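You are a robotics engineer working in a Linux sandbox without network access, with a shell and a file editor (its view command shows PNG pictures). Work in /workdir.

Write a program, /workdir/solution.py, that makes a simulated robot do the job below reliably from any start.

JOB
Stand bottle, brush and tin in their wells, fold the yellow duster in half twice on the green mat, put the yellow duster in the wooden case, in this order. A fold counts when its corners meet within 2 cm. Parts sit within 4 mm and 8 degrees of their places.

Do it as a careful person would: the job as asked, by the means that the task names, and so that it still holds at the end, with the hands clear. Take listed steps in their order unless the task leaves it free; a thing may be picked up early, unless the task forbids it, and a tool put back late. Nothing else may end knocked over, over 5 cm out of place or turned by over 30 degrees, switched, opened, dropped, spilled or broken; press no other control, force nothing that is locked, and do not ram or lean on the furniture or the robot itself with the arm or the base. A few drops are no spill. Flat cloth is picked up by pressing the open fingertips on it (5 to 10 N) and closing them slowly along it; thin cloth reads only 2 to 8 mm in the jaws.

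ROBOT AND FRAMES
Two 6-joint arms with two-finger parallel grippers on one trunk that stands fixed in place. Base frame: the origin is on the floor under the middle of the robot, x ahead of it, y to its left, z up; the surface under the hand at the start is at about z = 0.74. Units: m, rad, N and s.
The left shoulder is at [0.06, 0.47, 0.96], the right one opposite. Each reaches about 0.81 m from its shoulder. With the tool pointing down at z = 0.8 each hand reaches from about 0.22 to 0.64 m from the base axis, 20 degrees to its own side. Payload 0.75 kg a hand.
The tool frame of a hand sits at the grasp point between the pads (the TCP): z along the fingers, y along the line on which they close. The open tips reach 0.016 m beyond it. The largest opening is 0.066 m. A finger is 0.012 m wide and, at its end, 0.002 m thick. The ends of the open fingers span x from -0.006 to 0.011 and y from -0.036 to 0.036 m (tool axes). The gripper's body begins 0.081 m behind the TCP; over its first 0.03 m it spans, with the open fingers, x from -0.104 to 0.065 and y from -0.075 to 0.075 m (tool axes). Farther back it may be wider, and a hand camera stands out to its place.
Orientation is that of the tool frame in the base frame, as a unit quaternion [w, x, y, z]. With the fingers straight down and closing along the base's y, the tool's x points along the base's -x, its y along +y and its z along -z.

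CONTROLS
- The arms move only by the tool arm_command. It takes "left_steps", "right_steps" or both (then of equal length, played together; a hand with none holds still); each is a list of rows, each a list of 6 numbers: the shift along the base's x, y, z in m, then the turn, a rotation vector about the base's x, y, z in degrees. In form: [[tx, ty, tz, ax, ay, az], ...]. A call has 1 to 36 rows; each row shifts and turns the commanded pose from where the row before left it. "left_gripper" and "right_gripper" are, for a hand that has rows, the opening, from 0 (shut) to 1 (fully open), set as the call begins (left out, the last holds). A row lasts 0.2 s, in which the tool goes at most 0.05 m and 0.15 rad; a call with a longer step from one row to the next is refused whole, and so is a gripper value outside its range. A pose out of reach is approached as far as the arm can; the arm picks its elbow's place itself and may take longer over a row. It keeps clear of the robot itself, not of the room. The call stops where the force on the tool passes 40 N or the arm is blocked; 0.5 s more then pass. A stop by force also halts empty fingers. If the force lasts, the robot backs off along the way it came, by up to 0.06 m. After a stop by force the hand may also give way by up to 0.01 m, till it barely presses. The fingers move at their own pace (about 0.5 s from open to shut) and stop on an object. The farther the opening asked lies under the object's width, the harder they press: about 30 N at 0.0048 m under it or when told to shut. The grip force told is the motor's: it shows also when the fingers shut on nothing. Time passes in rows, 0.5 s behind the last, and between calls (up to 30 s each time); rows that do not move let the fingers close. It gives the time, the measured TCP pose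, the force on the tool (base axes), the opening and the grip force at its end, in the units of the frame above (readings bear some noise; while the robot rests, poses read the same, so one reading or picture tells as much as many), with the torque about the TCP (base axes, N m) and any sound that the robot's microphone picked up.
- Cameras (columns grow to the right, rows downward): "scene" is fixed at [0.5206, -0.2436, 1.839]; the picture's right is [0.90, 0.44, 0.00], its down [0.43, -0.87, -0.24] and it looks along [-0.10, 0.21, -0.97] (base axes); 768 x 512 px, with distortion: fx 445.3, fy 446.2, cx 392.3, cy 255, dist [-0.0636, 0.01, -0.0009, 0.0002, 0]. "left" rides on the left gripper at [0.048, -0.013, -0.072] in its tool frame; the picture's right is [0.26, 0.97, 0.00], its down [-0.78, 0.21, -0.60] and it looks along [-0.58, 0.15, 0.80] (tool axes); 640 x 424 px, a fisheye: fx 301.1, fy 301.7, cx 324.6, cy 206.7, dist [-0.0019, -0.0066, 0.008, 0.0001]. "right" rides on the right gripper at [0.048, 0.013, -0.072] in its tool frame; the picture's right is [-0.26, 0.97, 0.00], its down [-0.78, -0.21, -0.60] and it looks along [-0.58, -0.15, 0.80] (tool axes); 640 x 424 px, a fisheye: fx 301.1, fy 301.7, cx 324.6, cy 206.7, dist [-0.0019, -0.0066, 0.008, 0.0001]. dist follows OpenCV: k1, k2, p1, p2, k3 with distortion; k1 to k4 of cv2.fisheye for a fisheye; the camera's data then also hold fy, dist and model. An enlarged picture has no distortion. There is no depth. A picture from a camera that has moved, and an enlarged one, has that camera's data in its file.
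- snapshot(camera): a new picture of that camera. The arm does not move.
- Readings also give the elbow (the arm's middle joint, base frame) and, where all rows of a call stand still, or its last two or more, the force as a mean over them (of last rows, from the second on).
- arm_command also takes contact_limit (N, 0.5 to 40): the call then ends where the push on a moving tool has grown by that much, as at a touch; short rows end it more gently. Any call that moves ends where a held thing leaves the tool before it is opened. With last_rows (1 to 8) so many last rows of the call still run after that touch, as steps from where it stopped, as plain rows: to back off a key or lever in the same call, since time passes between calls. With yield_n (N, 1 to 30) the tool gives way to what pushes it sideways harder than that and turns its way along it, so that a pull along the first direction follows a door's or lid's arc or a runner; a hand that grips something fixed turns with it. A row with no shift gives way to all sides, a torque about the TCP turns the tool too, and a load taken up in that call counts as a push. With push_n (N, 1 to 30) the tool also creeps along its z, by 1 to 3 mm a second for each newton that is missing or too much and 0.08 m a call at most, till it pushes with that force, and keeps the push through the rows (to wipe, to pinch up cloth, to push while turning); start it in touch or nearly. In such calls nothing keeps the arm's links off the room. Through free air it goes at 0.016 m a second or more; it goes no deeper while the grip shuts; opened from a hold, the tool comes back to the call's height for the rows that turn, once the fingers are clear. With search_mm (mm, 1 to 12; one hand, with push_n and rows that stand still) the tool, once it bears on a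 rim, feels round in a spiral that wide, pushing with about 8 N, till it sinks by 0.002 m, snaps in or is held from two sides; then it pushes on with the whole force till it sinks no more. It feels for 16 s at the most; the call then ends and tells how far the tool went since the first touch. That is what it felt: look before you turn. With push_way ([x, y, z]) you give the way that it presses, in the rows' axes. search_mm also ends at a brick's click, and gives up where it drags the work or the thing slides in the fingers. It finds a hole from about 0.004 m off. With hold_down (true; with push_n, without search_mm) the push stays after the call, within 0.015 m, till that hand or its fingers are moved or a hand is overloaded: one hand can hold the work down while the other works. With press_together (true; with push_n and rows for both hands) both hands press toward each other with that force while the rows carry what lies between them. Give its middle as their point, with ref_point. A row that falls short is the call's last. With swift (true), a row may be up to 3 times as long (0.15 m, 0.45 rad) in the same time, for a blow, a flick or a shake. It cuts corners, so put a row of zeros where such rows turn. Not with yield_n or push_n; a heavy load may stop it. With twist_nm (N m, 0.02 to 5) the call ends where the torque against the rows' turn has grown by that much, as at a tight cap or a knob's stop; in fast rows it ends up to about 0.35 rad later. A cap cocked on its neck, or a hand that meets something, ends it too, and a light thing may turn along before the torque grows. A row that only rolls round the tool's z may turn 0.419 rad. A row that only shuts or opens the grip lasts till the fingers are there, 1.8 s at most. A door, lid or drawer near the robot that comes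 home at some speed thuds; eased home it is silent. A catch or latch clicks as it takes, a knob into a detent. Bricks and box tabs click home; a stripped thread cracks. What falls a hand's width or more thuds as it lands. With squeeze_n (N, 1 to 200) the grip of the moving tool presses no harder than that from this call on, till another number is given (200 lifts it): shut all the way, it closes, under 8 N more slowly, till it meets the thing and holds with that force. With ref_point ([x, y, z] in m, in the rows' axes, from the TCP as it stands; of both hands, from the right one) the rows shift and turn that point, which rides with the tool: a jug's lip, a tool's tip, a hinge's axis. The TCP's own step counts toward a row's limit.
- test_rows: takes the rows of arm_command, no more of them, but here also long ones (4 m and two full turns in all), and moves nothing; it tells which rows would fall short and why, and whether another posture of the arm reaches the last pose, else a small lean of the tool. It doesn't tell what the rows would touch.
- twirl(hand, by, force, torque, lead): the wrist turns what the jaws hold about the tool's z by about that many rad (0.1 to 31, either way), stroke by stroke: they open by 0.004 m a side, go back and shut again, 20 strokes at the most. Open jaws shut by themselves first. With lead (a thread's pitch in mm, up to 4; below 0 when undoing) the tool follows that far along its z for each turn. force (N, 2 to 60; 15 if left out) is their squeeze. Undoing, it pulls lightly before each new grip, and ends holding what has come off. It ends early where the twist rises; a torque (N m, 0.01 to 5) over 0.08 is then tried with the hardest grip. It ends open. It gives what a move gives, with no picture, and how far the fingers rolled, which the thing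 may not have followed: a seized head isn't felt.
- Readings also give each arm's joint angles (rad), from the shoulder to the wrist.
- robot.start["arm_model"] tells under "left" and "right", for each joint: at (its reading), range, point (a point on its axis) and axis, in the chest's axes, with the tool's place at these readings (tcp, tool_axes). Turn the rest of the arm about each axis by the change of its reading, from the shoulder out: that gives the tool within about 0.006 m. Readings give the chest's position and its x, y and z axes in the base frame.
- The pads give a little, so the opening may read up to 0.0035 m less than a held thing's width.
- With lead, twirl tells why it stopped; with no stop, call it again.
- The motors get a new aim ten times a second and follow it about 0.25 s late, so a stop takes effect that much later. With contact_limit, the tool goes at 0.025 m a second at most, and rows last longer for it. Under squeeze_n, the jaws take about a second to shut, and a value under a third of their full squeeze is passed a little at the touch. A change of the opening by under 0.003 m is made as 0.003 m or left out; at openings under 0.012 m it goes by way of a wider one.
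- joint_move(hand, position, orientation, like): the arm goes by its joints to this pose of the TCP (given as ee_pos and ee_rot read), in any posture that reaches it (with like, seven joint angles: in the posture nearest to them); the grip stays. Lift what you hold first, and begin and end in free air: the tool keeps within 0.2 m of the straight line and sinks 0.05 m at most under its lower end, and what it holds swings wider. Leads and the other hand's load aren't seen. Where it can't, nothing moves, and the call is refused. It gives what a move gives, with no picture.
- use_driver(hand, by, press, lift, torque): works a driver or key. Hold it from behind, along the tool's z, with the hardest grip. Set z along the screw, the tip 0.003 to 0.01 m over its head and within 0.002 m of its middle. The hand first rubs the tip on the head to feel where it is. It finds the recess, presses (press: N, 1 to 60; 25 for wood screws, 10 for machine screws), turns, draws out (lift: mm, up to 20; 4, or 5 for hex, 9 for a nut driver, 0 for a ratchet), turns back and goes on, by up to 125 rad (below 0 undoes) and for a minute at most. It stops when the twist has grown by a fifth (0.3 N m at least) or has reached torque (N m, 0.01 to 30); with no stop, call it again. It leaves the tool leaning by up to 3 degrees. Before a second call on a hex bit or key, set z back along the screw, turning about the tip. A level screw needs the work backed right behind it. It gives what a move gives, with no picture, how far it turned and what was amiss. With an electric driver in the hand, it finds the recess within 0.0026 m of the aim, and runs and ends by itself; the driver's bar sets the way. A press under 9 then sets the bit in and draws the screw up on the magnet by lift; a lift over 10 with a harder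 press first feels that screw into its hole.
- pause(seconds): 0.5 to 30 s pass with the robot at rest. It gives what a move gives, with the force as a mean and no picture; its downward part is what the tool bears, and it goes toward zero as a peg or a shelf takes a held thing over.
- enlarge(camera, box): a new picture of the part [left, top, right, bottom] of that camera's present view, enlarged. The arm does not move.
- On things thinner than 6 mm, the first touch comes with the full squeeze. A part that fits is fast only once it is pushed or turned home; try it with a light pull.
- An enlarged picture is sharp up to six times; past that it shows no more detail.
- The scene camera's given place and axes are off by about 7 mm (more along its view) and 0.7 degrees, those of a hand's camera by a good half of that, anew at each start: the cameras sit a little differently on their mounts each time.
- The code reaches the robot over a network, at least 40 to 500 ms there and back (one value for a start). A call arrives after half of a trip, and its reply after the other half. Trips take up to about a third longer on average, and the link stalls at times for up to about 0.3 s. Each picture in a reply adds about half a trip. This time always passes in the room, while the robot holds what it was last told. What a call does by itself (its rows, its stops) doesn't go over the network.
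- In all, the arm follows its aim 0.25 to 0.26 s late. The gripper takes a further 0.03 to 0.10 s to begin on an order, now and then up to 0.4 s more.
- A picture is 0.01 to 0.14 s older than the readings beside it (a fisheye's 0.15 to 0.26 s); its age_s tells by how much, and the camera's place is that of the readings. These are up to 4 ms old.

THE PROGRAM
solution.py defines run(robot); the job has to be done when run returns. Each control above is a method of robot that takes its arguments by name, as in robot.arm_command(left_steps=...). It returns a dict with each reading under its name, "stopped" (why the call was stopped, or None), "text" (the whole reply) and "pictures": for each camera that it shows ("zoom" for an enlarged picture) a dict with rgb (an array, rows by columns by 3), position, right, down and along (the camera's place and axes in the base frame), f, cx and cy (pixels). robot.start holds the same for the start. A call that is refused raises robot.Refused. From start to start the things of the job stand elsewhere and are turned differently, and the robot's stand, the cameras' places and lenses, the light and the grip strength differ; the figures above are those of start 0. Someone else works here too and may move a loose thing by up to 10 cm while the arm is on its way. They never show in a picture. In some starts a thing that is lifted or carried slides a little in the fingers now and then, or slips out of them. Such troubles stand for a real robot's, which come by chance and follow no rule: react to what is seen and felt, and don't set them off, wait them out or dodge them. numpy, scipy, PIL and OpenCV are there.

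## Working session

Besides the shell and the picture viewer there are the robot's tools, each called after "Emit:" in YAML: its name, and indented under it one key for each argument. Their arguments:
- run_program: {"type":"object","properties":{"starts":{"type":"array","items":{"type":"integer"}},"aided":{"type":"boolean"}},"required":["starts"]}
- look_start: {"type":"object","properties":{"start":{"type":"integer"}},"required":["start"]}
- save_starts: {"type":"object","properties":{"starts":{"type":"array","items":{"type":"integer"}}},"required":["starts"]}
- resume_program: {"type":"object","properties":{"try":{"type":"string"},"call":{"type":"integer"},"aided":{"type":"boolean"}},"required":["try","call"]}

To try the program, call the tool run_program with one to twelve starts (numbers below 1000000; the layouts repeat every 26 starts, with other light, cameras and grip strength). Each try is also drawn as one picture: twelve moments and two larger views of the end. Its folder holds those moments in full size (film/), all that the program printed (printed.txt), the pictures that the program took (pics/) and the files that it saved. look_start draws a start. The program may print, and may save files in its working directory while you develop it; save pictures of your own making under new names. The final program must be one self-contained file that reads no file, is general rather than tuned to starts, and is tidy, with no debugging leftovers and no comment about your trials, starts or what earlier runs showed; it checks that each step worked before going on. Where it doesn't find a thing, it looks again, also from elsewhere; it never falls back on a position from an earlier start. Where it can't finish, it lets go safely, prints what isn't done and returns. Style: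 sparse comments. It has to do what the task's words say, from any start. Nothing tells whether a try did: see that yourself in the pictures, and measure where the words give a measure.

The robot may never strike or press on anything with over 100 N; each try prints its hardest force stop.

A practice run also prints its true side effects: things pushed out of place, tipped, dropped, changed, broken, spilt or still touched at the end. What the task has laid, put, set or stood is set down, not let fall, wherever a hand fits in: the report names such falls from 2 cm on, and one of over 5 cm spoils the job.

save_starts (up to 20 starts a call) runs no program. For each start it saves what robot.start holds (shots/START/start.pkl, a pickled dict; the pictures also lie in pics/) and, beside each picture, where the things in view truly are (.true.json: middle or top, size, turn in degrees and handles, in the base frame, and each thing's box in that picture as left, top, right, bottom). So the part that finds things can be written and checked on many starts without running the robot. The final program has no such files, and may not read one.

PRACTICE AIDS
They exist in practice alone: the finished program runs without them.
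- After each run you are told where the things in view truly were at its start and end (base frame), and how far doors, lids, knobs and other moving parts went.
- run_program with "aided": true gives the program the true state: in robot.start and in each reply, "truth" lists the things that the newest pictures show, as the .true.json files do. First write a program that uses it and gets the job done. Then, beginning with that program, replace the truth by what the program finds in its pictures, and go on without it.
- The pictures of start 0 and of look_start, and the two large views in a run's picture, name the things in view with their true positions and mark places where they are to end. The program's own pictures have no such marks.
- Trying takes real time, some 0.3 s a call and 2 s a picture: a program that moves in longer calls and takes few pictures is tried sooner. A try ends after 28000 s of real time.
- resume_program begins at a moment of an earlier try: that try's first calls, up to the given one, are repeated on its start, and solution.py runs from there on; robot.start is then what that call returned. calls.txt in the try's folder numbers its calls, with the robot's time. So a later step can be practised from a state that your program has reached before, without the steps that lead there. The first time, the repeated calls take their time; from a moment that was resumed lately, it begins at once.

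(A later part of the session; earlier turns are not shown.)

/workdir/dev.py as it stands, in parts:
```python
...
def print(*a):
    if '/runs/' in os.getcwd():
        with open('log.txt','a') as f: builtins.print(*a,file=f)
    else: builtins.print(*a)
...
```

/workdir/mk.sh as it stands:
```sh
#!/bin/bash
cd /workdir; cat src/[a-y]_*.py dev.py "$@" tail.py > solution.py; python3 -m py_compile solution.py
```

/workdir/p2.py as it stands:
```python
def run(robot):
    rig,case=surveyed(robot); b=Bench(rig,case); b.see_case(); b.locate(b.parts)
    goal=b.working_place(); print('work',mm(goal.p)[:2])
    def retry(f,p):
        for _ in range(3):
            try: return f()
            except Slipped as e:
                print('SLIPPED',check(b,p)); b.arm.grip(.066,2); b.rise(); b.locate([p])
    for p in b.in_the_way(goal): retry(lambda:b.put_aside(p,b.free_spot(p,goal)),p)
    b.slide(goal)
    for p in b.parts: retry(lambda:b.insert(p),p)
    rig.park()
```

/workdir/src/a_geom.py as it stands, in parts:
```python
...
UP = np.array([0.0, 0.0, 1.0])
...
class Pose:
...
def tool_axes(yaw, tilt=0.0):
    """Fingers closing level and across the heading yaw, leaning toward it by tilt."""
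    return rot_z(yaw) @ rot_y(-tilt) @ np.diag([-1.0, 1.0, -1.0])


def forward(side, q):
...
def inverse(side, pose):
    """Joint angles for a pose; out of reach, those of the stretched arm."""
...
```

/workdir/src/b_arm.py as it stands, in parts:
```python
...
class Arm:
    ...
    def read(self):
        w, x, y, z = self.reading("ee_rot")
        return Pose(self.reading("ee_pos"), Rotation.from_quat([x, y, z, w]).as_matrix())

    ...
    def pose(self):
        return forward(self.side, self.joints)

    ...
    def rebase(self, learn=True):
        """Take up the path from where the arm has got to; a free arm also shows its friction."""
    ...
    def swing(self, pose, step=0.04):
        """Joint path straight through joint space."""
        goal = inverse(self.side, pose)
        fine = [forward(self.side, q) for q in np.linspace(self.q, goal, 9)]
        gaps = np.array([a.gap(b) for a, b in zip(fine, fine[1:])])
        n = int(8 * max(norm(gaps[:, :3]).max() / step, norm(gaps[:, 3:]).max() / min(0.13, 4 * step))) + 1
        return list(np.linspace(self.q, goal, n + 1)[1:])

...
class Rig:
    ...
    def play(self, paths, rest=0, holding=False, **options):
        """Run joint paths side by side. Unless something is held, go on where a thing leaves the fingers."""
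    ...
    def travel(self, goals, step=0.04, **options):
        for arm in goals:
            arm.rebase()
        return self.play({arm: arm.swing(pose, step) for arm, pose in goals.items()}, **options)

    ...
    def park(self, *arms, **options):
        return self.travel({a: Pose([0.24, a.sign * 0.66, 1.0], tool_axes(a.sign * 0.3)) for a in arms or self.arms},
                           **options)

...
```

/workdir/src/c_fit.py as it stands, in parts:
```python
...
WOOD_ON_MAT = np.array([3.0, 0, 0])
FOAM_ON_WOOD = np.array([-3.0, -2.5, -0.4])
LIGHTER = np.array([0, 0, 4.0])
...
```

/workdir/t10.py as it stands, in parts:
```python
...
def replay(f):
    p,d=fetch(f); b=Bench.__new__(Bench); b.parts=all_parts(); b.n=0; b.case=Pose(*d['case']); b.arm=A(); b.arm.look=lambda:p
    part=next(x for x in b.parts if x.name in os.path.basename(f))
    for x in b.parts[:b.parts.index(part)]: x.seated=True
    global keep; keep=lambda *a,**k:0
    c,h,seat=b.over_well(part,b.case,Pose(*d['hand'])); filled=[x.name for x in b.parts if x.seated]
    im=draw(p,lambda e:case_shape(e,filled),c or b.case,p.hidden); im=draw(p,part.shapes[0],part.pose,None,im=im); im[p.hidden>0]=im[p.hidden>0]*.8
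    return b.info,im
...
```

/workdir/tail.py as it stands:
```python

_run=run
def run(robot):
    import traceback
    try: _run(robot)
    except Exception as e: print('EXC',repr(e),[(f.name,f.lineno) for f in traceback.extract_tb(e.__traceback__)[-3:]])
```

```bash
cd /workdir; cat src/e_parts.py src/g_wells.py
```

```text
# ---------------------------------------------------------------- room for the hand

def lattice(low, high, gap):
    axes = [np.linspace(a, b, int((b - a) / gap) + 2) for a, b in zip(low, high)]
    points = np.stack(np.meshgrid(*axes), -1).reshape(-1, 3)
    return points[((points == low) | (points == high)).any(1)]


HAND_BODY = np.vstack([lattice([-0.04, -0.075, -0.15], [0.04, 0.075, -0.081], 0.026),
                       lattice([-0.104, -0.028, -0.16], [-0.04, 0.028, -0.081], 0.026),
                       lattice([0.03, -0.025, -0.11], [0.065, 0.025, -0.065], 0.02)])
FINGER = np.array([[x, y, z] for z in np.r_[16:-20:-5, -28:-65:-12]
                   for x in np.linspace(np.interp(z, [-58, 16], [-17, -1.5]), np.interp(z, [-40, 16], [19, 8.5]), 3)
                   for y in (0, np.interp(z, [-40, 16], [22, 2]))]) / 1e3


def hand_points(width):
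    finger = FINGER + [0, width / 2, 0]
    return np.vstack([HAND_BODY, finger, finger * [1, -1, 1]])


class Solid:
    """An upright prism with rounded sides, standing on the origin of its pose."""

    def __init__(self, pose, half, height, radius=0.0):
        self.pose, self.half, self.height, self.radius = pose, np.array(half), height, radius

    def distance(self, points):
        p = (points - self.pose.p) @ self.pose.R
        side = np.abs(p[..., :2]) - self.half
        side = norm(side.clip(0)) + side.max(-1).clip(None, 0) - self.radius
        top = np.abs(p[..., 2] - self.height / 2) - self.height / 2
        return np.hypot(side.clip(0), top.clip(0)) + np.maximum(side, top).clip(None, 0)


STAND = Solid(Pose([0, 0, 0]), [0.18, 0.8], 0.83)


def case_solids(case):
    x, y = CASE_HALF - WALL / 2
    return [Solid(case @ Pose([k * x, 0, 0]), [WALL / 2, y], CASE_HIGH) for k in (-1, 1)] + \
           [Solid(case @ Pose([0, k * y, 0]), [x, WALL / 2], CASE_HIGH) for k in (-1, 1)]


def room(poses, points, solids):
    """The least gap between points that ride on the poses and the solids."""
    points = np.vstack([pose @ points for pose in poses])
    return min(solid.distance(points).min() for solid in solids + [STAND])


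# ---------------------------------------------------------------- the parts

def cover(pic, points):
    """Mark what lies behind a convex thing as hidden."""
    if ((points - pic.pose.p) @ pic.pose.R[:, 2]).max() > 0:
        cv2.fillConvexPoly(pic.hidden, cv2.convexHull(np.clip(pic.project(points), -3e3, 3e3).astype(np.int32)), 255)


class Part:
    """A thing that goes into a well. Its pose is that of its foot; a long one lies along its x."""

    def __init__(self, name, shapes, half, radius, height, hold, mark):
        self.name, self.shapes, self.half, self.radius = name, shapes, np.array(half), radius
        self.height, self.hold, self.mark = height, hold, mark
        self.width, self.round = 2 * (half[1] + radius), radius > 0
        self.pose, self.seated = None, False
        self.well = Pose([WELL_X, WELL_Y[name], FLOOR], rot_z(np.pi / 2))
        rims = [ring(radius, z, 12) if self.round else rectangle(self.half, z, 0.015, 0) for z in (0, height / 2, height)]
        self.points = np.vstack([rim[0] for rim in rims])

    @property
    def solid(self):
        return Solid(self.pose, self.half, self.height, self.radius)

    def hull(self, pose):
        return pose @ (self.points + unit(self.points * [1, 1, 0]) * 0.002)

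    def turns(self):
        """The turns about its upright axis that leave it looking the same."""
        return [Pose(R=rot_z(a)) for a in np.arange(0, 2 * np.pi - 0.01, np.pi / 12 if self.round else np.pi)]

    def like(self, pose, other):
        """The pose, among those that look the same, that is turned most like the other."""
        turn = wrap((pose.inv() @ other).yaw)
        return pose @ Pose(R=rot_z(turn if self.round else turn - wrap(turn, np.pi)))

    def grasp(self, tilt):
        """The hand's pose in the part's frame."""
        axes = tool_axes(0, tilt)
        return Pose(UP * self.hold - axes @ [0.003, 0, 0.004], axes)

    def fit(self, pic, pose, spread, search=True):
        fits = [fit_shape(pic, shape, pose, spread, pic.hidden, search) for shape in self.shapes]
        return next((fit for fit in fits if fit.share > 0.6), max(fits, key=lambda fit: fit.share))

    def guesses(self, pic, low, high):
        """Places where a patch of the part's size and colour stands out on all sides."""
        cue, z, inner, outer = self.mark
        view = TopView(pic, low, high, TABLE + z, 0.002)
        feature = cue(*sample(tones(cv2.GaussianBlur(pic.rgb, (0, 0), 1)), view.pixels).transpose(2, 0, 1))
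        clear = view.seen & (sample(pic.hidden, view.pixels) == 0)
        x, y = np.mgrid[-28:29, -28:29] * view.cell
        found = []
        for yaw in [0.0] if self.round else np.arange(12) * np.pi / 12:
            u, v = x * np.cos(yaw) + y * np.sin(yaw), y * np.cos(yaw) - x * np.sin(yaw)
            out = np.hypot(u, v) - self.radius if self.round else np.maximum(np.abs(u) - self.half[0], np.abs(v) - self.half[1])
            sector = np.round(np.arctan2(v / self.width, u / (self.half[0] + self.radius) / 2) * 4 / np.pi) % 8
            inside, around = ((out > a) & (out < b) for a, b in (inner, outer))
            zones = [inside] + [around & (sector == k) for k in range(8)]
            inside, *around = [cv2.filter2D(feature, -1, np.float32(zone / zone.sum())) for zone in zones]
            steps = np.sort(inside - around, 0)
            score = (0.3 * steps[0] + 0.4 * steps[1] + 0.3 * steps[2]) * clear
            peaks = np.argwhere((score == cv2.dilate(score, np.ones((21, 21)))) & (score > 0.07))
            found += [(score[i, j], Pose(at_height(view.point(j, i), TABLE), rot_z(yaw))) for i, j in peaks]
        best = []
        for score, pose in sorted(found, key=lambda f: -f[0]):
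            if len(best) < 3 and all(norm(pose.p - other.p) > 0.02 for other in best):
                best.append(pose)
        return best

    def find(self, pic, low, high, closer=None):
        """Where it stands in that area, or None. closer takes a picture of a place."""
        for pose in self.guesses(pic, low, high):
            view = closer(pose) if closer else pic
            fit = self.fit(view, pose, np.hstack([np.diag(level_spread(0.003, 0.1)), sway(view, pose, 0.003, 0.003)]))
            if fit.share > 0.4 and fit.count > 14:
                return Pose(at_height(fit.pose.p, TABLE), rot_z(fit.pose.yaw))
        return None


def all_parts():
    blue = lambda red, warm, light: 3 * np.clip(-0.1 - red - warm, 0, 0.7)
    pale = lambda red, warm, light: 3 * np.minimum(red, 0.1) + 2 * warm + 1.2 * light
    lid = lambda red, warm, light: red - 1.5 * warm + 1.2 * light
    return [Part("bottle", [bottle_shape], [0, 0], BOTTLE_R, 0.084, 0.04, (blue, 0.06, (-0.008, 0.001), (0.01, 0.02))),
            Part("brush", [brush_shape], BRUSH_HALF, 0, 0.038, 0.029, (pale, 0.038, (-0.012, -0.002), (0.002, 0.014))),
            Part("tin", [tin_shape, glaring_tin_shape], [0, 0], TIN_R, 0.034, 0.027,
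                 (lid, 0.034, (-0.01, -0.002), (0.003, 0.01)))]


# ---------------------------------------------------------------- the case and its wells

AREA = np.array([[0.17, -0.3, TABLE], [0.82, 0.66, TABLE]])
CASE_BOX = corners_of([0, 0, CASE_HIGH / 2], np.r_[CASE_HALF, CASE_HIGH / 2])
HIGH, HOVER = TABLE + 0.165, INSERT_TOP - FLOOR + 0.004


class Slipped(Trouble):
    pass


class Bench:
    """Where the case and the parts are, and how the left hand moves them."""

    def __init__(self, rig, case):
        self.rig, self.arm, self.case, self.parts = rig, rig.left, case, all_parts()
        self.cloth = []

    def solids(self, but=None):
        return case_solids(self.case) + [p.solid for p in self.parts if p is not but and p.pose is not None]

    def set_case(self, pose):
        self.case = Pose(at_height(pose.p, TABLE), rot_z(pose.yaw))
        for part in self.parts:
            if part.seated:
                part.pose = self.case @ part.well

    def fit_case(self, pic, guess, spread, held=None):
        filled = [part for part in self.parts if part.seated or part is held]
        for part in filled:
            cover(pic, part.hull(guess @ part.well) if part.seated else part.hull(part.pose))
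        return fit_shape(pic, lambda eye: case_shape(eye, [p.name for p in filled if p.seated]), guess, spread, pic.hidden)

    def see_case(self, guess=None):
        """Find the case again from above."""
        self.rig.park()
        for _ in range(3):
            guess = guess or self.case
            pic = self.rig.look(guess @ corners_of([0, 0, 0.015], [0.17, 0.145, 0.015]))
            fit = self.fit_case(pic, guess, level_spread(0.012, 0.06))
            print('case %.2f' % fit.share, mm(fit.pose.p - guess.p)[:2], '%.1f' % np.degrees(fit.pose.yaw))  #dev
            if fit.share > 0.45:
                return self.set_case(fit.pose)
            guess = find_case(self.rig)
        raise Trouble("the case is not in sight")

    def locate(self, parts):
        """Find loose parts from above; failing that, with the hand's camera from several places."""
        rig, arm = self.rig, self.arm
        rig.park()
        for part in parts:
            part.pose = None
        for view in [None] + [(x, y) for y in (0.25, 0.45, 0.05) for x in (0.3, 0.52)]:
            if view is None:
                pic, (low, high) = rig.look(), AREA
            else:
                point = np.array([*view, TABLE + 0.2])
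                rig.travel({arm: arm.reach(point, tool_axes(heading(point - SHOULDER[arm.side])))},
                           grips={arm: FULL_OPEN}, rest=1)
                pic, low, high = arm.look(), np.maximum(point - 0.2, AREA[0]), np.minimum(point + 0.25, AREA[1])
            closer = None if view else lambda pose: rig.look(corners_of(pose.p + UP * 0.04, 0.06))
            keep(pic, f'locate{view}')  #dev
            cover(pic, self.case @ CASE_BOX)
            for part in self.parts:
                if part.pose is not None:
                    cover(pic, part.hull(part.pose))
                elif part in parts:
                    part.pose = part.find(pic, low, high, closer)
                    (view or not part.pose) and print('found', part.name, view, part.pose and mm(part.pose.p)[:2])  #dev
            if all(part.pose is not None for part in parts):
                return
        raise Trouble("not found: " + ", ".join(part.name for part in parts if part.pose is None))

    def ease(self, poses, width, solids):
        """Over 1 where the poses are well in reach and leave the hand room."""
        free = min(slack(inverse(self.arm.side, pose)) for pose in poses)
        return free - 1 if free < 0 else min(free / 0.15, room(poses, hand_points(width), solids) / 0.008, 1.5)

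    def plan(self, part, goal):
        """One grasp that suits both places: the part's pose at each, and the hand's on it."""
        solids, plans = self.solids(part), []
        for tilt in np.radians([0, 8, 16, 24, 32, 40, -8, -16]):
            hand, ends = part.grasp(tilt), []
            for place, width in ((part.pose, part.width + 0.02), (goal, part.width + 0.002)):
                options = []
                for turn in part.turns():
                    pose = place @ turn @ hand
                    way = UP if place is goal else -pose.R[:, 2]
                    ease = self.ease([pose + way * d for d in (0, 0.02, 0.05)], width, solids)
                    options.append((ease - 0.08 * abs(inverse(self.arm.side, pose)[5]), place @ turn))
                ends.append(max(options, key=lambda option: option[0]))
            eases = sorted(ease for ease, _ in ends)
            plans.append((eases[0] + 0.3 * eases[1] - 0.8 * abs(tilt), eases[0], ends[0][1], ends[1][1], hand))
        best = max(plans, key=lambda plan: plan[0])
        print(part.name, 'plan %.2f tilt %.0f' % (best[1], np.degrees(np.arcsin(best[4].R[0, 2]))), round(np.degrees(best[2].yaw)), round(np.degrees(best[3].yaw)))  #dev
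        return best[1:]

    def sight(self, part, near, shift):
        """The standing part as the hand's camera sees it, or None."""
        pic = self.arm.look()
        fit = part.fit(pic, near, np.hstack([np.diag(level_spread(shift, 8 * shift)), sway(pic, near, 0.003, 0.006)]))
        self.n = getattr(self, 'n', 0) + 1; keep(pic, f'{part.name}{self.n:02d}_see', near=(near.p, near.R))  #dev
        (fit.share < .5 or norm(fit.pose.p - near.p) > .007) and print('see %.2f' % fit.share, mm(fit.pose.p - near.p, near.yaw))  #dev
        if fit.share < 0.45 or fit.count < 20:
            return None
        middle = fit.pose @ (UP * part.hold)
        return Pose(middle - UP * part.hold, near.R if part.round else rot_z(fit.pose.yaw))

    def take(self, part, goal):
        """Pick the part up. Returns its pose at the goal and the hand's pose on it."""
        rig, arm = self.rig, self.arm
        opening = min(part.width + 0.024, FULL_OPEN)
        for _ in range(5):
            _, place, to, hand = self.plan(part, goal)
            back = -(place @ hand).R[:, 2]
            above = back * (HIGH - (place @ hand).p[2]) / back[2]
            rig.travel({arm: place @ hand + above}, grips={arm: FULL_OPEN}, rest=1)
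            seen = self.sight(part, place, 0.007)
            if seen is not None and norm(seen.p - place.p) < 0.025:
                place = Pose(at_height(seen.p, TABLE), seen.R)
                arm.follow([place @ hand + back * (part.height + 0.035 - part.hold)], 0.025, rest=1)
                seen = self.sight(part, place, 0.003)
            if seen is not None and norm(seen.p - place.p) < 0.015:
                place = seen
                arm.follow([place @ hand + back * (part.height + 0.025 - part.hold), place @ hand], 0.012,
                           grips={arm: opening}, rest=1)
                place = self.sight(part, place, 0.001) or place
                rig.settle({arm: place @ hand}, 0.003, 1)
                arm.grip(0, 5)
                print('shut %.1f' % (arm.width * 1e3), mm(arm.pose.p - (place @ hand).p, place.yaw))  #dev
                if -0.005 < arm.width - part.width < 0.002:
                    shift = (place.inv() @ arm.pose.p - hand.p) * [1, 0, 1]
                    return to, hand + shift
                arm.grip(opening, 3)
            arm.follow([arm.aim + back * (HIGH - arm.aim.p[2]) / back[2]], 0.02)
            self.locate([part])
        raise Trouble(f"the {part.name} could not be picked up")

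    def glide(self, poses, step, **options):
        """Straight lines for the hand, which turns the way its joints allow."""
        arm, path = self.arm, []
        arm.rebase()
        start, q = arm.aim.p, arm.q
        for pose in poses:
            goal = inverse(arm.side, pose)
            n = int(max(norm(pose.p - start) / step, np.abs(goal - q).max() / 0.13)) + 1
            path += [inverse(arm.side, Pose(start + (pose.p - start) * t, forward(arm.side, q + (goal - q) * t).R))
                     for t in np.linspace(0, 1, n + 1)[1:]]
            start, q = pose.p, goal
        return self.rig.play({arm: path}, **options)

    def check_hold(self, part):
        if self.arm.width < part.width - 0.008:
            raise Slipped(f"the {part.name} slipped out of the hand")

    def carry(self, part, to, hand, least):
        """Bring the part over its goal on the lowest way that has room."""
        arm, start, end, solids = self.arm, self.arm.pose, to @ hand, self.solids(part)
        points = np.vstack([hand_points(part.width), hand.inv() @ part.points])
        a, b = (inverse(arm.side, pose) for pose in (start, end))
        turned = forward(arm.side, (a + b) / 2).R
        ways = []
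        for height in np.arange(least, 0.125, 0.02):
            z = TABLE + hand.p[2] + height
            for aside in (0, 0.06, -0.06, 0.11, -0.11):
                via = (start.p + end.p) / 2 + np.cross(UP, unit(end.p - start.p)) * aside
                way = [Pose(at_height(p, z), R) for p, R in ((start.p, start.R), (via, turned), (end.p, end.R))]
                if slack(inverse(arm.side, way[1])) > 0.02 or not aside:
                    gap = room([p.toward(q, t) for p, q in zip(way, way[1:]) for t in np.linspace(0.1, 0.9, 9)], points, solids)
                    ways.append((min(gap, 0.013) - 0.05 * height - 0.005 * abs(aside), way))
        way = max(ways, key=lambda option: option[0])[1]
        self.rig.lift([arm], way[0].p[2] - start.p[2], holding=True)
        self.check_hold(part)
        self.glide(way[1:], 0.025, holding=True, rest=1)
        print('carried', mm(way[0].p - start.p)[2], '%.1f' % (arm.width * 1e3))  #dev
        self.check_hold(part)

    def in_hand(self, part, pic, hand):
        """The hand's pose on the held part: between the jaws it can only slide and swivel."""
        pose, (x, y, z) = pic.tool @ hand.inv(), pic.tool.R.T
        turn = lambda axis: np.r_[np.cross(axis, pose.p - pic.tool.p), axis]
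        spread = np.array([np.r_[x * 0.003, 0, 0, 0], np.r_[y * 0.0007, 0, 0, 0], np.r_[z * 0.004, 0, 0, 0],
                           turn(x) * 0.004, turn(y) * 0.06, turn(z) * 0.006]).T
        fit = part.fit(pic, pose, spread)
        self.share = fit.share  #dev
        return fit.pose.inv() @ pic.tool if fit.share > 0.45 else hand

    def release(self, part, gap):
        arm = self.arm
        arm.grip(part.width + gap, 4)
        arm.q = arm.joints
        arm.follow([arm.aim + UP * 0.004, arm.aim + UP * 0.025], 0.008, free=False)
        back = -arm.aim.R[:, 2]
        arm.follow([arm.aim + back * (part.height + 0.01 - part.hold)], 0.02, grips={arm: FULL_OPEN}, rest=1)

    def rise(self):
        self.arm.follow([Pose(at_height(self.arm.aim.p, max(HIGH, self.arm.aim.p[2])), self.arm.aim.R)])

    def put_aside(self, part, spot):
        arm = self.arm
        to, hand = self.take(part, Pose(spot))
        self.carry(part, to, hand, 0.02)
        hand = self.in_hand(part, arm.look(), hand)
        arm.follow([to @ hand + UP * 0.01, to @ hand - UP * 0.001], 0.008, holding=True, rest=1)
        self.release(part, 0.012)
        self.rise()
        part.pose = to

    def over_well(self, part, case, hand):
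        """From one picture: the case, the hand's pose on the part, and the hand's pose that would seat it."""
        pic = self.arm.look()
        self.n += 1; keep(pic, f'{part.name}{self.n:02d}_over', case=(case.p, case.R), hand=(hand.p, hand.R))  #dev
        hand = self.in_hand(part, pic, hand)
        part.pose = pic.tool @ hand.inv()
        well = case @ part.well
        spread = np.hstack([sway(pic, case, 0.003, 0.006), np.diag(level_spread(0.003, 0.01))])
        spread[:3, -1] = 0.02 * np.cross(UP, case.p - well.p)
        spread[5, -1] = 0.02
        fit = self.fit_case(pic, case, spread, part)
        self.info = '%.1f/%.1f/%d' % (self.share, fit.share, fit.count)  #dev
        if fit.share < 0.4 or fit.count < 25:
            return None, hand, None
        return fit.pose, hand, part.like(fit.pose @ part.well, part.pose) @ hand

    def line_up(self, part, case, hand, bias):
        """Steer the part to just over its well. Each joint comes from one side, so that friction acts alike each time."""
        arm, aim = self.arm, None
        for step in range(6):
            self.check_hold(part)
            case, hand, seat = self.over_well(part, case, hand)
            if case is None:
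                raise Trouble("the case is not in sight of the hand")
            miss = arm.pose.gap(seat + bias + UP * HOVER)
            gap = (seat @ hand.inv()).p + bias - part.pose.p
            self.log.append('%.1f,%.1f,%.0f' % tuple(gap * 1e3))  #dev
            if step == 5 or step and norm(gap[:2]) < 0.0006 and abs(miss[5]) < 0.012 and abs(miss[2]) < 0.003:
                return case, hand, seat, aim + UP * gap[2]
            if aim is None:
                arm.rebase(learn=False)
                aim = arm.aim
                down = inverse(arm.side, seat) - inverse(arm.side, seat + UP * HOVER)
                run_up = np.array([-0.005, 0, 0, -0.008, 0, -0.008]) - 0.6 * down
                run_up[2] -= 0.007 * np.sign(down[2])
            elif norm(miss[3:5]) < 0.02:
                miss = np.r_[gap + UP * HOVER, 0, 0, miss[5]]
            aim = aim.nudged(miss)
            q = inverse(arm.side, aim)
            start = arm.swing(forward(arm.side, q + run_up), 0.012)
            self.rig.play({arm: start + start[-1:] + list(np.linspace(q + run_up, q, 4)[1:])}, 1, True)

    def insert(self, part):
        arm = self.arm
        to, hand = self.take(part, self.case @ part.well)
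        self.carry(part, to, hand, 0.04)
        case = self.case
        for bias in np.array([[0, 0, 0], [0, 1, 0], [-1, 0, 0], [1, 0, 0], [0, -1, 0]]) * 0.0012:
            self.log = []  #dev
            case, hand, seat, aim = self.line_up(part, case, hand, bias)
            t0, p0 = check(self, part), arm.pose.p  #dev
            arm.follow([aim + UP * 0.008], 0.004, free=False, holding=True, rest=1)
            p1 = arm.pose.p  #dev
            arm.follow([aim - UP * 0.001], 0.005, free=False, holding=True, rest=1)
            left = arm.pose.p[2] - seat.p[2]
            print(len(self.log), ' '.join(self.log[-2:]), self.info, t0, 'drift', np.round((p1 - p0) * 1e3, 1).tolist(), 'left %.1f' % (left * 1e3), check(self, part))  #dev
            if left < 0.004:
                break
            arm.follow([aim + UP * 0.035], 0.01, free=False, holding=True, rest=1)
        self.release(part, 0.005)
        part.seated = True
        self.set_case(self.case)
        print('IN', check(self, part))  #dev
        self.rise()

    def swept(self, goal, points):
        return np.min([Solid(self.case.toward(goal, t), CASE_HALF, 1).distance(points) for t in np.linspace(0, 1, 12)], 0)

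    def in_the_way(self, goal):
        gaps = [(part, *(self.swept(g, part.pose @ part.points).min() for g in (goal, self.case)))
                for part in self.parts if not part.seated]
        return [part for part, gap, now in gaps if gap < min(0.03, now - 0.004)]

    def working_place(self):
        """A place for the case with all wells in easy reach and few parts in the way."""
        places = [Pose([x, y, TABLE]) for x in np.arange(0.36, self.case.p[0] + 0.02, 0.02)
                  for y in np.arange(self.case.p[1], 0.4, 0.02)]
        return min(places, key=lambda place: len(self.in_the_way(place)) + 2 * norm(place.p - self.case.p)
                   + 30 * max(0, norm((place @ self.parts[-1].well.p - SHOULDER[self.arm.side])[:2]) - 0.595))

    def free_spot(self, part, goal):
        spots = np.array([[x, y, TABLE] for x in np.arange(0.3, 0.56, 0.02) for y in np.arange(0.15, 0.6, 0.02)])
        gap = np.min([self.swept(goal, spots)] + [p.solid.distance(spots) for p in self.parts if p is not part], 0)
        return spots[(norm(spots - part.pose.p) + 10 * (0.085 - gap).clip(0)).argmin()]

    def slide(self, goal):
        """Slide the case along the table by its wall."""
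        rig, arm = self.rig, self.arm
        way, opening, options = unit(goal.p - self.case.p), 0.03, []
        loose = [p.solid for p in self.parts if not p.seated]
        inside = [p.solid for p in self.parts if p.seated] + self.cloth
        for point, along, _ in zip(*rectangle(CASE_HALF - WALL / 2, 0.014, 0.015, 0.025)):
            for facing_way in (along, -along) if point[0] < INSERT_X - 0.02 else ():
                poses = [arm.reach(place @ point, tool_axes(place.yaw + heading(facing_way)), quiet=True)
                         for place in (self.case.toward(goal, t) for t in np.linspace(0, 1, 6))]
                ease = min(self.ease(poses, opening, loose), self.ease(poses[:1], opening, inside))
                lever = abs(np.cross(self.case.R @ point, way)[2])
                lean = max(np.arccos(-pose.R[2, 2]) for pose in poses)
                options.append((min(ease, 1) - 6 * lever - 2 * lean - 0.05 * abs(inverse(arm.side, poses[0])[5]), poses))
        poses = max(options, key=lambda option: option[0])[1]
        rig.travel({arm: Pose(at_height(poses[0].p, HIGH), poses[0].R)}, grips={arm: FULL_OPEN})
        arm.follow([poses[0] + UP * 0.06], rest=1)
        pic = arm.look()
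        fit = self.fit_case(pic, self.case, sway(pic, self.case, 0.005, 0.012))
        print('wall %.2f' % fit.share, mm((fit.pose @ self.case.inv() @ poses[0]).p - poses[0].p), mm(self.case.inv() @ poses[0].p)[:2])  #dev
        if fit.share < 0.4:
            self.rise()
            return self.see_case()
        shift = fit.pose @ (self.case.inv() @ poses[0].p) - poses[0].p
        poses = [pose + shift * [1, 1, 0] for pose in poses]
        arm.follow([poses[0] + UP * 0.03, poses[0]], 0.015, grips={arm: opening}, rest=1)
        arm.grip(0, 4)
        if 0.002 < arm.width < 0.011:
            arm.follow(poses[1:], 0.012, free=False, rest=1)
            for _ in range(2):
                rig.nudge({arm: (poses[-1].p - arm.pose.p) * [1, 1, 0]})
        moved = arm.pose.p - poses[0].p
        arm.grip(0.02, 3)
        rig.lift([arm], 0.04)
        self.rise()
        self.see_case(Pose(self.case.p + moved * [1, 1, 0], goal.R))
```

```bash
cd /workdir; cat dev.py base.py lg.py sp.py t10.py
```

```text
import os, builtins
def print(*a):
    if '/runs/' in os.getcwd():
        with open('log.txt','a') as f: builtins.print(*a,file=f)
    else: builtins.print(*a)
START=int(os.getcwd().split('start')[-1]) if '/runs/' in os.getcwd() else 0
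np.set_printoptions(precision=3,suppress=True,linewidth=200)
import pickle, json
def dump(tag,arm,goal=None):
    r=arm.pose; s=''
    if goal is not None: g=goal.gap(r); s=f'err {np.round(g[:3]*1e3,1)} {np.round(np.degrees(g[3:]),1)}'
    print(tag,arm.side[0],'t',arm.rig.state['t'],r.p.round(4),s,'F',arm.reading('force'),'w',arm.width,arm.rig.state['stopped'] or '')
def thing(r,name,key='centre'):
    return next((t for t in r['truth'] if t['name']==name and key in t),None)
def cube(c,r):
    return np.array(c)+np.array([[a,b,d] for a in(-1,1) for b in(-1,1) for d in(-1,1)])*r
def load(path):
    p=json.load(open(path+'.json')); p['rgb']=cv2.imread(path+'.png')[...,::-1].copy(); return Picture(p)
def save_state(rig,case,name='state.pkl',**more):
    o=rig.overview
    pickle.dump(dict(arms=[(a.offsets,a.mount_error,a.mount.p,a.mount.R) for a in rig.arms],case=(case.p,case.R),view=(o.pose.p,o.pose.R),start=rig.robot.start,**more),open(name,'wb'))
def restore(robot,path):
    d=pickle.load(open(path,'rb')); now=robot.start; robot.start=d['start']; rig=Rig(robot); robot.start=now
    rig.state=robot.pause(seconds=.5)
    for a,(o,m,p,R) in zip(rig.arms,d['arms']):
        a.offsets,a.mount_error,a.mount=o,m,Pose(p,R); a.resync()
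    rig.overview.pose=Pose(*d['view'])
    return rig,Pose(*d['case']),d
def surveyed(robot):
    rig=Rig(robot); rig.park(); f=f'/workdir/cache/{START}.pkl'
    if os.path.exists(f):
        d=pickle.load(open(f,'rb'))
        for a,(o,m,p,R) in zip(rig.arms,d['arms']):
            a.q=a.q+o-a.offsets; a.offsets,a.mount_error=o,m
        rig.overview.pose=Pose(*d['view']); return rig,Pose(*d['case'])
    sv=Survey(rig,find_case(rig)); sv.run(); save_state(rig,sv.case); return rig,sv.case
def true_corners(rig):
    t=thing(rig.robot.enlarge(camera='scene',box=rig.overview.box(cube([.42,.05,TABLE],[.25,.35,0]))),'yellow duster'); rig.true=np.array(t['own_corners']); return rig.true
def mm(v,yaw=0): return (np.asarray(v)@rot_z(yaw)*1e3).round().astype(int).tolist()
def gaps(rig,tag,yaw,pairs):
    k=true_corners(rig); d=k[:,None]-k; print(tag,[mm(k[i]-k[j],yaw) for i,j in pairs],*(['max %.0f/%.0f'%(norm(d[...,:2]).max()*1e3,norm(d).max()*1e3)] if len(pairs)>2 else []))
def keep(pic,name,**more):
    pickle.dump(dict(pic=pic.__dict__|dict(rgb=pic.rgb,pose=(pic.pose.p,pic.pose.R),told=None,tool=(pic.tool.p,pic.tool.R) if hasattr(pic,'tool') else None),**more),open(name+'.pkl','wb'))
def fetch(path):
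    d=pickle.load(open(path,'rb')); p=Picture.__new__(Picture); p.__dict__.update(d['pic']); p.pose=p.told=Pose(*p.pose); p.tool=p.tool and Pose(*p.tool); return p,d
def slide(rig,case,goal):
    L=rig.left; way=case.R.T@unit(goal-case.p); best=None
    for w in (way,-way):
        p=w/np.abs(w[:2]/(CASE_HALF-WALL/2)).max()
        side=0 if abs(p[0])>CASE_HALF[0]-WALL else 1
        p[1-side]=np.clip(p[1-side],*[(-.105,.045),(-.08,.08)][1-side])
        d=norm(case@p-SHOULDER['left'])
        if best is None or d<best[0]: best=d,p,side
    _,p,side=best; R=tool_axes(case.yaw+[-np.pi/2,0][side]); p=case@p+UP*.013
    P=L.reach(p,R); rig.travel({L:P+UP*.1},grips={L:.035}); L.follow([P+UP*.03,P],.02); L.grip(0,4)
    L.follow([L.reach(p+(goal-case.p)*t,R) for t in np.linspace(0,1,5)[1:]],.015,free=False); L.grip(.03,3); L.follow([L.aim+UP*.1],free=False)
NAMES=dict(bottle='fluid bottle',brush='record brush',tin='putty tin',case='wooden case')
def tcase(r):
    t=thing(r,'wooden case','top')
    if t: R=rot_z(np.radians(t['yaw']+90)); return Pose(np.array(t['top'])+R@[.029,0,-.005],R)
def tpose(t,name):
    return Pose(np.array(t['centre'])-UP*t['size'][2]/2,rot_z(np.radians(t['yaw']+90*(name=='case'))))
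def check(b,part):
    r=b.rig.robot.snapshot(camera='left')
    if 'truth' not in r: return ''
    t,c=thing(r,NAMES[part.name]),tcase(r)
    return 'T%s%d'%(mm((c@part.well).p-tpose(t,part.name).p),t['tilt']) if t and c else 'T?'
for _f in sorted(__import__('glob').glob('src/[a-y]_*.py'))+['dev.py']: exec(open('/workdir/'+_f).read())
np.set_printoptions(linewidth=200,suppress=True,precision=4)
def draw(pic,shape,pose,hidden=None,im=None,k=1):
    if im is None: im=cv2.resize(pic.rgb,None,fx=k,fy=k,interpolation=cv2.INTER_CUBIC)
    pts,uv,n,step=seen_edges(pic,shape,pose,hidden)
    if len(uv)==0: return im
    off=match_edges(cv2.GaussianBlur(pic.rgb.astype(np.float32),(0,0),.7),uv,n,step,2.5)
    for p,o in zip(uv,off): cv2.circle(im,tuple(np.round(((p+.5)*k-.5)*8).astype(int)),9,(0,255,255) if abs(o)<1 else (255,0,255),-1,cv2.LINE_AA,3)
    return im
def sheet(ims,cols,w,out='v/a.png'):
    ims=[cv2.resize(i,(w,int(i.shape[0]*w/i.shape[1])),interpolation=cv2.INTER_AREA) for i in ims]; rows=[]
    for i in range(0,len(ims),cols):
        r=ims[i:i+cols]; h=max(x.shape[0] for x in r); R=np.zeros((h,w*cols,3),np.uint8)
        for j,x in enumerate(r): R[:x.shape[0],j*w:(j+1)*w]=x
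        rows.append(R)
    cv2.imwrite(out,np.vstack(rows)[...,::-1])
import sys,re,glob,os
run=sys.argv[1]; skip=tuple(sys.argv[2].split(',')) if len(sys.argv)>2 else ('@',)
rows=[]
for d in glob.glob(f'runs/{run}_start*'):
    out=[]
    for l in open(d+'/log.txt'):
        l=l.strip()
        if ' top ' in l: l=re.sub(r' w \[.*\]\] top 0\.',' z',l).replace(' open','')
        if l.startswith(skip): continue
        l=l.replace(', ',',').replace('],[',';').replace('[','').replace(']','')
        out.append(l[:230] if not l.startswith('STOP') else l[:45])
    m=re.search(r'variant (\d+)',' '.join(out)); rows.append((int(m.group(1)) if m else 0,d.split('start')[1]+' '+'|'.join(out)))
for _,r in sorted(rows): print(r)
import sys,glob; exec(open('base.py').read())
run,cols,w=sys.argv[1],int(sys.argv[2]),int(sys.argv[3]); ims=[]
for a in sys.argv[4:]:
    s,n=a.split(':'); f=sorted(glob.glob(f'runs/{run}_start{s}/{n}.pkl'))
    if not f: continue
    p,d=fetch(f[-1]); im=((p.rgb/255.)**.8*255).astype(np.uint8); cv2.putText(im,s+os.path.basename(f[-1])[:-4],(5,20),0,.7,(255,255,255),2); ims.append(im)
sheet(ims,cols,w)
exec(open('base.py').read()); import glob
class A: pass
def replay(f):
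    p,d=fetch(f); b=Bench.__new__(Bench); b.parts=all_parts(); b.n=0; b.case=Pose(*d['case']); b.arm=A(); b.arm.look=lambda:p
    part=next(x for x in b.parts if x.name in os.path.basename(f))
    for x in b.parts[:b.parts.index(part)]: x.seated=True
    global keep; keep=lambda *a,**k:0
    c,h,seat=b.over_well(part,b.case,Pose(*d['hand'])); filled=[x.name for x in b.parts if x.seated]
    im=draw(p,lambda e:case_shape(e,filled),c or b.case,p.hidden); im=draw(p,part.shapes[0],part.pose,None,im=im); im[p.hidden>0]=im[p.hidden>0]*.8
    return b.info,im
if __name__=='__main__':
    i,im=replay(sorted(glob.glob('runs/041_start0/bottle*_over.pkl'))[0]); print(i)
    p,d=fetch(sorted(glob.glob('runs/041_start0/bottle*_over.pkl'))[0]); T=tones(p.rgb); print(T[20,250],T[70,300],T[100,315],T[150,230],T[140,350])
```

```bash
cd /workdir; cat > t11.py <<'E'
exec(open('t10.py').read().split("if __name__")[0])
fs=sorted(glob.glob('runs/04[01]_start*/*_over.pkl'))[::4]
for w in (-.4,-.8,-1.2,-1.6):
    FOAM_ON_WOOD[2]=w
    print(w,' '.join(replay(f)[0].split('/',1)[1] for f in fs[:22]))
E
python3 t11.py
```

```text
-0.4 0.3/41 1.0/92 1.0/72 0.9/118 1.0/54 0.8/93 0.9/105 1.0/54 0.8/93 0.9/95 0.8/127 0.9/108 0.9/111 0.9/121 0.9/112 0.9/76 0.8/89 0.8/91 0.8/82 0.6/112 0.6/59 0.9/95
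-0.8 0.9/92 1.0/93 1.0/72 0.9/115 1.0/54 0.9/99 0.9/105 1.0/54 0.9/97 0.9/95 0.9/130 1.0/120 1.0/122 0.9/124 1.0/125 0.9/77 0.9/102 0.9/99 0.8/90 0.8/142 0.6/59 0.9/93
-1.2 0.9/92 0.9/88 1.0/72 0.8/102 1.0/54 0.8/90 0.8/88 1.0/54 0.7/78 0.8/87 0.8/128 0.9/115 0.9/116 0.9/122 1.0/122 0.9/78 0.9/101 0.9/96 0.9/92 0.8/152 0.6/59 0.9/91
-1.6 0.9/92 0.8/77 1.0/72 0.8/96 1.0/54 0.7/81 0.8/92 1.0/54 0.7/77 0.7/78 0.9/130 0.9/112 0.9/115 0.9/120 1.0/122 0.9/78 0.9/99 0.9/96 0.9/91 0.8/151 0.6/59 0.8/76
```

```bash
cd /workdir; sed -i 's/FOAM_ON_WOOD = np.array(\[-3.0, -2.5, -0.4\])/FOAM_ON_WOOD = np.array([-3.0, -2.5, -0.8])/' src/c_fit.py; ./mk.sh p2.py
```

```text
(no output)
```

Emit:
run_program:
  starts: [0,8,24]
  aided: true

```text
start 0: the program ran to its end; ended at 258 s after 178 calls; force stops 0; side effects: none; picture: runs/042_start0/film.png
truly, at the start (base frame, m): fluid bottle middle [0.514, 0.292, 0.782], turned -84.0 degrees; record brush middle [0.303, 0.301, 0.759], turned 68.0 degrees; putty tin middle [0.591, 0.306, 0.757], turned -131.0 degrees; yellow duster middle [0.525, -0.204, 0.74], its own corners [[0.407, -0.043, 0.741], [0.382, -0.331, 0.741], [0.634, -0.359, 0.741], [0.659, -0.071, 0.743]], 100% lying open; green mat top [0.435, -0.03, 0.74], turned 90.0 degrees; wooden case top [0.496, 0.11, 0.745], turned -90.0 degrees; wooden case middle [0.525, 0.11, 0.755], turned -90.0 degrees
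truly, at the end (base frame, m): fluid bottle middle [0.451, 0.181, 0.787], turned -115.0 degrees; record brush middle [0.449, 0.111, 0.764], turned 91.0 degrees; putty tin middle [0.45, 0.035, 0.762], turned -163.0 degrees; yellow duster middle [0.525, -0.204, 0.74], its own corners [[0.407, -0.043, 0.741], [0.382, -0.331, 0.741], [0.634, -0.359, 0.741], [0.659, -0.071, 0.743]], 100% lying open; green mat top [0.435, -0.03, 0.74], turned 90.0 degrees; wooden case top [0.323, 0.108, 0.745], turned -90.0 degrees; switch spacer middle [0.475, -0.668, 0.807], turned -90.0 degrees; switch spacer middle [0.475, -0.732, 0.807], turned -90.0 degrees; green wafer middle [0.475, -0.7, 0.795], turned -90.0 degrees; switch spacer middle [0.475, -0.668, 0.783], turned -90.0 degrees; selector base middle [0.475, -0.7, 0.8], turned -90.0 degrees; scrap tray middle [0.49, -0.5, 0.752], turned -90.0 degrees; new wafer middle [0.45, -0.895, 0.765], turned -90.0 degrees

start 8: the program ran to its end; ended at 146 s after 116 calls; force stops 0; side effects: none; picture: runs/042_start8/film.png
truly, at the start (base frame, m): fluid bottle middle [0.702, 0.256, 0.782], turned 22.0 degrees; record brush middle [0.578, 0.409, 0.759], turned -168.0 degrees; putty tin middle [0.467, 0.426, 0.757], turned 88.0 degrees; yellow duster middle [0.501, -0.119, 0.74], its own corners [[0.337, -0.006, 0.741], [0.408, -0.287, 0.741], [0.655, -0.23, 0.741], [0.584, 0.051, 0.743]], 100% lying open; green mat top [0.435, 0.07, 0.74], turned 90.0 degrees; wooden case top [0.496, 0.21, 0.745], turned -90.0 degrees; wooden case middle [0.525, 0.21, 0.755], turned -90.0 degrees
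truly, at the end (base frame, m): fluid bottle middle [0.577, 0.321, 0.787], turned -10.0 degrees; record brush middle [0.576, 0.249, 0.764], turned 88.0 degrees; putty tin middle [0.573, 0.174, 0.762], turned 133.0 degrees; yellow duster middle [0.501, -0.119, 0.74], its own corners [[0.337, -0.006, 0.741], [0.408, -0.287, 0.741], [0.655, -0.23, 0.741], [0.584, 0.051, 0.743]], 100% lying open; green mat top [0.435, 0.07, 0.74], turned 90.0 degrees; wooden case top [0.448, 0.25, 0.745], turned -92.0 degrees; switch spacer middle [0.475, -0.632, 0.807], turned -90.0 degrees; green wafer middle [0.475, -0.6, 0.795], turned -90.0 degrees; selector base middle [0.475, -0.6, 0.8], turned -90.0 degrees; new wafer middle [0.45, -0.795, 0.765], turned -90.0 degrees; scale plate middle [0.545, -0.795, 0.764], turned -90.0 degrees; parking board middle [0.55, -0.795, 0.751], turned -90.0 degrees; scrap tray middle [0.49, -0.4, 0.752], turned -90.0 degrees

start 24: the program ran to its end; ended at 272 s after 167 calls; force stops 0; side effects: none; picture: runs/042_start24/film.png
truly, at the start (base frame, m): fluid bottle middle [0.459, 0.168, 0.782], turned -23.0 degrees; record brush middle [0.287, 0.098, 0.759], turned 39.0 degrees; putty tin middle [0.569, 0.225, 0.757], turned 11.0 degrees; yellow duster middle [0.531, -0.314, 0.74], its own corners [[0.424, -0.145, 0.741], [0.379, -0.431, 0.741], [0.629, -0.476, 0.741], [0.674, -0.19, 0.743]], 100% lying open; green mat top [0.435, -0.13, 0.74], turned 90.0 degrees; wooden case top [0.496, 0.01, 0.745], turned -90.0 degrees; wooden case middle [0.525, 0.01, 0.755], turned -90.0 degrees
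truly, at the end (base frame, m): fluid bottle middle [0.446, 0.181, 0.787], turned 52.0 degrees; record brush middle [0.443, 0.11, 0.764], turned 89.0 degrees; putty tin middle [0.443, 0.034, 0.762], turned -140.0 degrees; yellow duster middle [0.531, -0.314, 0.74], its own corners [[0.424, -0.145, 0.741], [0.379, -0.431, 0.741], [0.629, -0.476, 0.741], [0.674, -0.19, 0.743]], 100% lying open; green mat top [0.435, -0.13, 0.74], turned 90.0 degrees; wooden case top [0.317, 0.11, 0.745], turned -91.0 degrees; switch spacer middle [0.475, -0.768, 0.807], turned -90.0 degrees; switch spacer middle [0.475, -0.768, 0.783], turned -90.0 degrees; green wafer middle [0.475, -0.8, 0.795], turned -90.0 degrees; switch spacer middle [0.475, -0.832, 0.807], turned -90.0 degrees; scrap tray middle [0.49, -0.6, 0.752], turned -90.0 degrees; selector base middle [0.475, -0.8, 0.8], turned -90.0 degrees
```

```bash
cd /workdir; python3 lg.py 042
```

```text
0 case 0.81 0,0 -0.4|found brush None None|found brush (0.3,0.25) 313,294|work 360,100|wall 0.95 0,2,0 -127,-3|case 0.96 4,-2 -0.5|bottle plan 1.19 tilt 0 -15 -46|shut 30.2 0,1,-4|carried 57 30.2|6 -0.1,1.2,-18 0.3,0.3,-18 0.9/0.7/68 T-1,2,-170 drift 0.0,0.3,-9.6 left 0.5 T-2,1,00|IN T-2,1,00|brush plan 0.78 tilt 0 -112 -91|shut 29.0 0,-2,0|carried 59 29.0|6 0.9,-1.8,-18 0.8,2.1,-18 0.7/1.0/88 T0,2,-150 drift 2.3,1.8,-7.4 left 10.0 T-3,2,-711|6 -0.3,-0.8,-21 1.2,-0.3,-9 0.7/0.9/121 T0,1,-117 drift 0.2,0.2,-0.6 left 5.4 T-2,2,-711|4 -0.0,-2.6,-10 -0.1,0.2,-19 0.8/1.0/128 T0,1,-191 drift 1.0,-0.7,-4.0 left 6.9 T-3,2,-811|6 8.1,-6.6,-28 6.0,-8.0,-18 1.0/0.9/170 T3,-8,-192 drift 0.8,-0.3,-3.4 left 14.2 T1,-7,-150|6 -3.8,2.4,-24 -0.0,1.6,-16 0.9/1.0/120 T-1,2,-154 drift 0.6,0.1,-3.8 left 7.6 T-3,2,-711|IN T-1,9,-812|tin plan 0.31 tilt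 8 -15 -46|shut 38.2 -1,0,-1|carried 57 38.2|6 -0.9,0.5,-17 -0.4,-0.2,-18 0.8/0.8/109 T-2,1,-181 drift 0.8,-0.5,-7.9 left 0.1 T-1,0,01|IN T-1,1,00
24 case 0.85 0,0 0.2|work 360,112|bottle plan 1.49 tilt 0 -30 -15|see 0.49 -3,2,0|shut 30.8 -2,0,-2|carried 19 30.8|brush plan 1.38 tilt 0 -140 0|see 0.12 0,-12,-2|brush plan 1.39 tilt 0 -141 0|shut 29.3 0,-2,-1|carried 21 29.0|wall 0.94 1,-1,-1 -127,74|case 0.87 4,-4 -1.1|bottle plan 1.41 tilt -16 -15 44|see 0.48 0,-1,1|shut 30.8 -2,0,-1|carried 58 30.8|5 -0.4,-0.7,-17 0.5,0.2,-17 0.7/1.0/216 T-2,0,-171 drift 0.8,0.5,-8.8 left -0.3 T-2,0,01|IN T-1,0,00|brush plan 0.77 tilt 0 0 -91|shut 29.0 -1,0,-1|carried 39 29.0|6 -0.4,1.1,-19 0.4,-2.0,-15 0.5/0.9/77 T0,1,-142 drift 0.0,-0.1,-6.5 left 1.2 T-1,1,-12|IN T0,1,00|tin plan 0.51 tilt 0 105 -46|shut 38.5 0,0,-2|carried 60 38.5|6 0.4,-3.5,-14 -1.2,2.4,-19 0.9/1.0/120 T0,3,-211 drift 1.4,-1.1,-5.7 left 13.3 T-3,6,-151|6 1.6,-3.1,-14 -0.7,2.9,-21 0.9/0.9/118 T0,2,-221 drift 1.0,0.5,-12.3 left 1.1 T-1,2,-21|IN T-1,2,00
8 case 0.92 0,0 0.5|work 480,250|wall 0.85 -1,1,-1 -99,102|case 0.82 -2,-4 -1.1|bottle plan 1.23 tilt 32 -15 -46|shut 30.7 -1,-1,-1|carried 59 30.7|3 1.5,3.8,-19 0.0,-0.3,-18 0.7/0.9/171 T-1,-2,-182 drift -0.5,1.1,-9.5 left -0.2 T0,-3,02|IN T0,-2,00|brush plan 0.75 tilt 0 12 -91|shut 29.0 -1,0,-4|carried 120 29.0|4 0.1,1.0,-18 -0.4,0.2,-18 0.7/0.9/92 T-1,2,-170 drift 1.1,0.0,-3.1 left 15.0 T-4,3,-151|6 0.2,0.7,-18 0.1,-0.6,-18 0.7/1.0/96 T0,-1,-160 drift 0.9,-0.1,-7.8 left 2.3 T-1,-1,-11|IN T-2,-1,00|tin plan 0.36 tilt 0 0 44|shut 38.3 -1,0,2|carried 60 38.3|4 -2.7,0.5,-22 -0.1,0.3,-18 1.0/0.8/60 T-2,0,-181 drift -0.5,0.9,-10.1 left 0.1 T-2,-1,01|IN T-2,0,00
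```

```bash
cd /workdir; ls runs/042_start24 | head -20; tail -32 runs/042_start24/calls.txt | cut -c1-260
```

```text
bottle01_see.pkl
bottle02_see.pkl
bottle03_see.pkl
bottle09_see.pkl
bottle10_see.pkl
bottle11_see.pkl
bottle12_over.pkl
bottle13_over.pkl
bottle14_over.pkl
bottle15_over.pkl
bottle16_over.pkl
brush04_see.pkl
brush05_see.pkl
brush06_see.pkl
brush07_see.pkl
brush08_see.pkl
brush17_see.pkl
brush18_see.pkl
brush19_see.pkl
brush20_over.pkl
136 227.8 s arm_command
137 228.1 s snapshot
138 230.7 s arm_command
139 231.0 s snapshot
140 233.6 s arm_command
141 233.9 s snapshot
142 234.6 s snapshot
143 236.3 s arm_command
144 237.7 s arm_command
145 238.0 s snapshot
146 240.0 s arm_command
147 240.2 s snapshot
148 242.7 s arm_command
149 243.1 s snapshot
150 245.7 s arm_command
151 246.0 s snapshot
152 248.6 s arm_command
153 248.8 s snapshot
154 251.8 s arm_command
155 252.1 s snapshot
156 254.7 s arm_command
157 255.1 s snapshot
158 255.8 s snapshot
159 257.8 s arm_command
160 259.1 s arm_command
161 259.5 s snapshot
162 261.4 s arm_command
163 263.0 s arm_command
164 264.2 s arm_command
165 264.5 s snapshot
166 266.1 s arm_command
167 272.0 s arm_command
```

```bash
cd /workdir; cat > e30.py <<'E'
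def run(robot):
    rig=Rig(robot); rig.park(); arm=rig.left; rng=np.random.default_rng(1)
    for P in (Pose([.45,.035,.86],tool_axes(-.8)),Pose([.45,.11,.86],tool_axes(-1.57))):
        rig.travel({arm:P}); arm.rebase(learn=False)
        down=inverse('left',P-UP*.018)-inverse('left',P); print('down',down*1e3)
        for name in ('asis','long','slow','fast','vert'):
            E=[];D=[]
            for k in range(8):
                aim=P+rng.uniform(-.003,.003,3); q=inverse('left',aim)
                ru=np.array([-0.005,0,0,-0.008,0,-0.008])-.6*down; ru[2]-=.007*np.sign(down[2]); n=4
                if name!='asis':
                    ru=np.array([-.015,0,0,-.025,0,-.025])-1.5*down; ru[2]-=.02*np.sign(down[2]); ru[4]-=.02*np.sign(down[4])
                    n=dict(long=4,slow=10,fast=2,vert=6)[name]
                    if name=='vert': ru=-2*down
                start=arm.swing(forward('left',q+ru),.012)
                rig.play({arm:start+start[-1:]+list(np.linspace(q+ru,q,n)[1:])},1,True)
                E.append(arm.joints-q); D.append(arm.pose.p-aim.p)
            a=arm.joints; rig.state=robot.pause(seconds=2)
            print(name,'mean',np.round(np.mean(E,0)*1e3,1),'sd',np.round(np.std(E,0)*1e3,1),'xyz sd',np.round(np.std(D,0)*1e3,1),'creep',np.round((arm.joints-a)*1e3,1))
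E
./mk.sh e30.py
```

```text
(no output)
```

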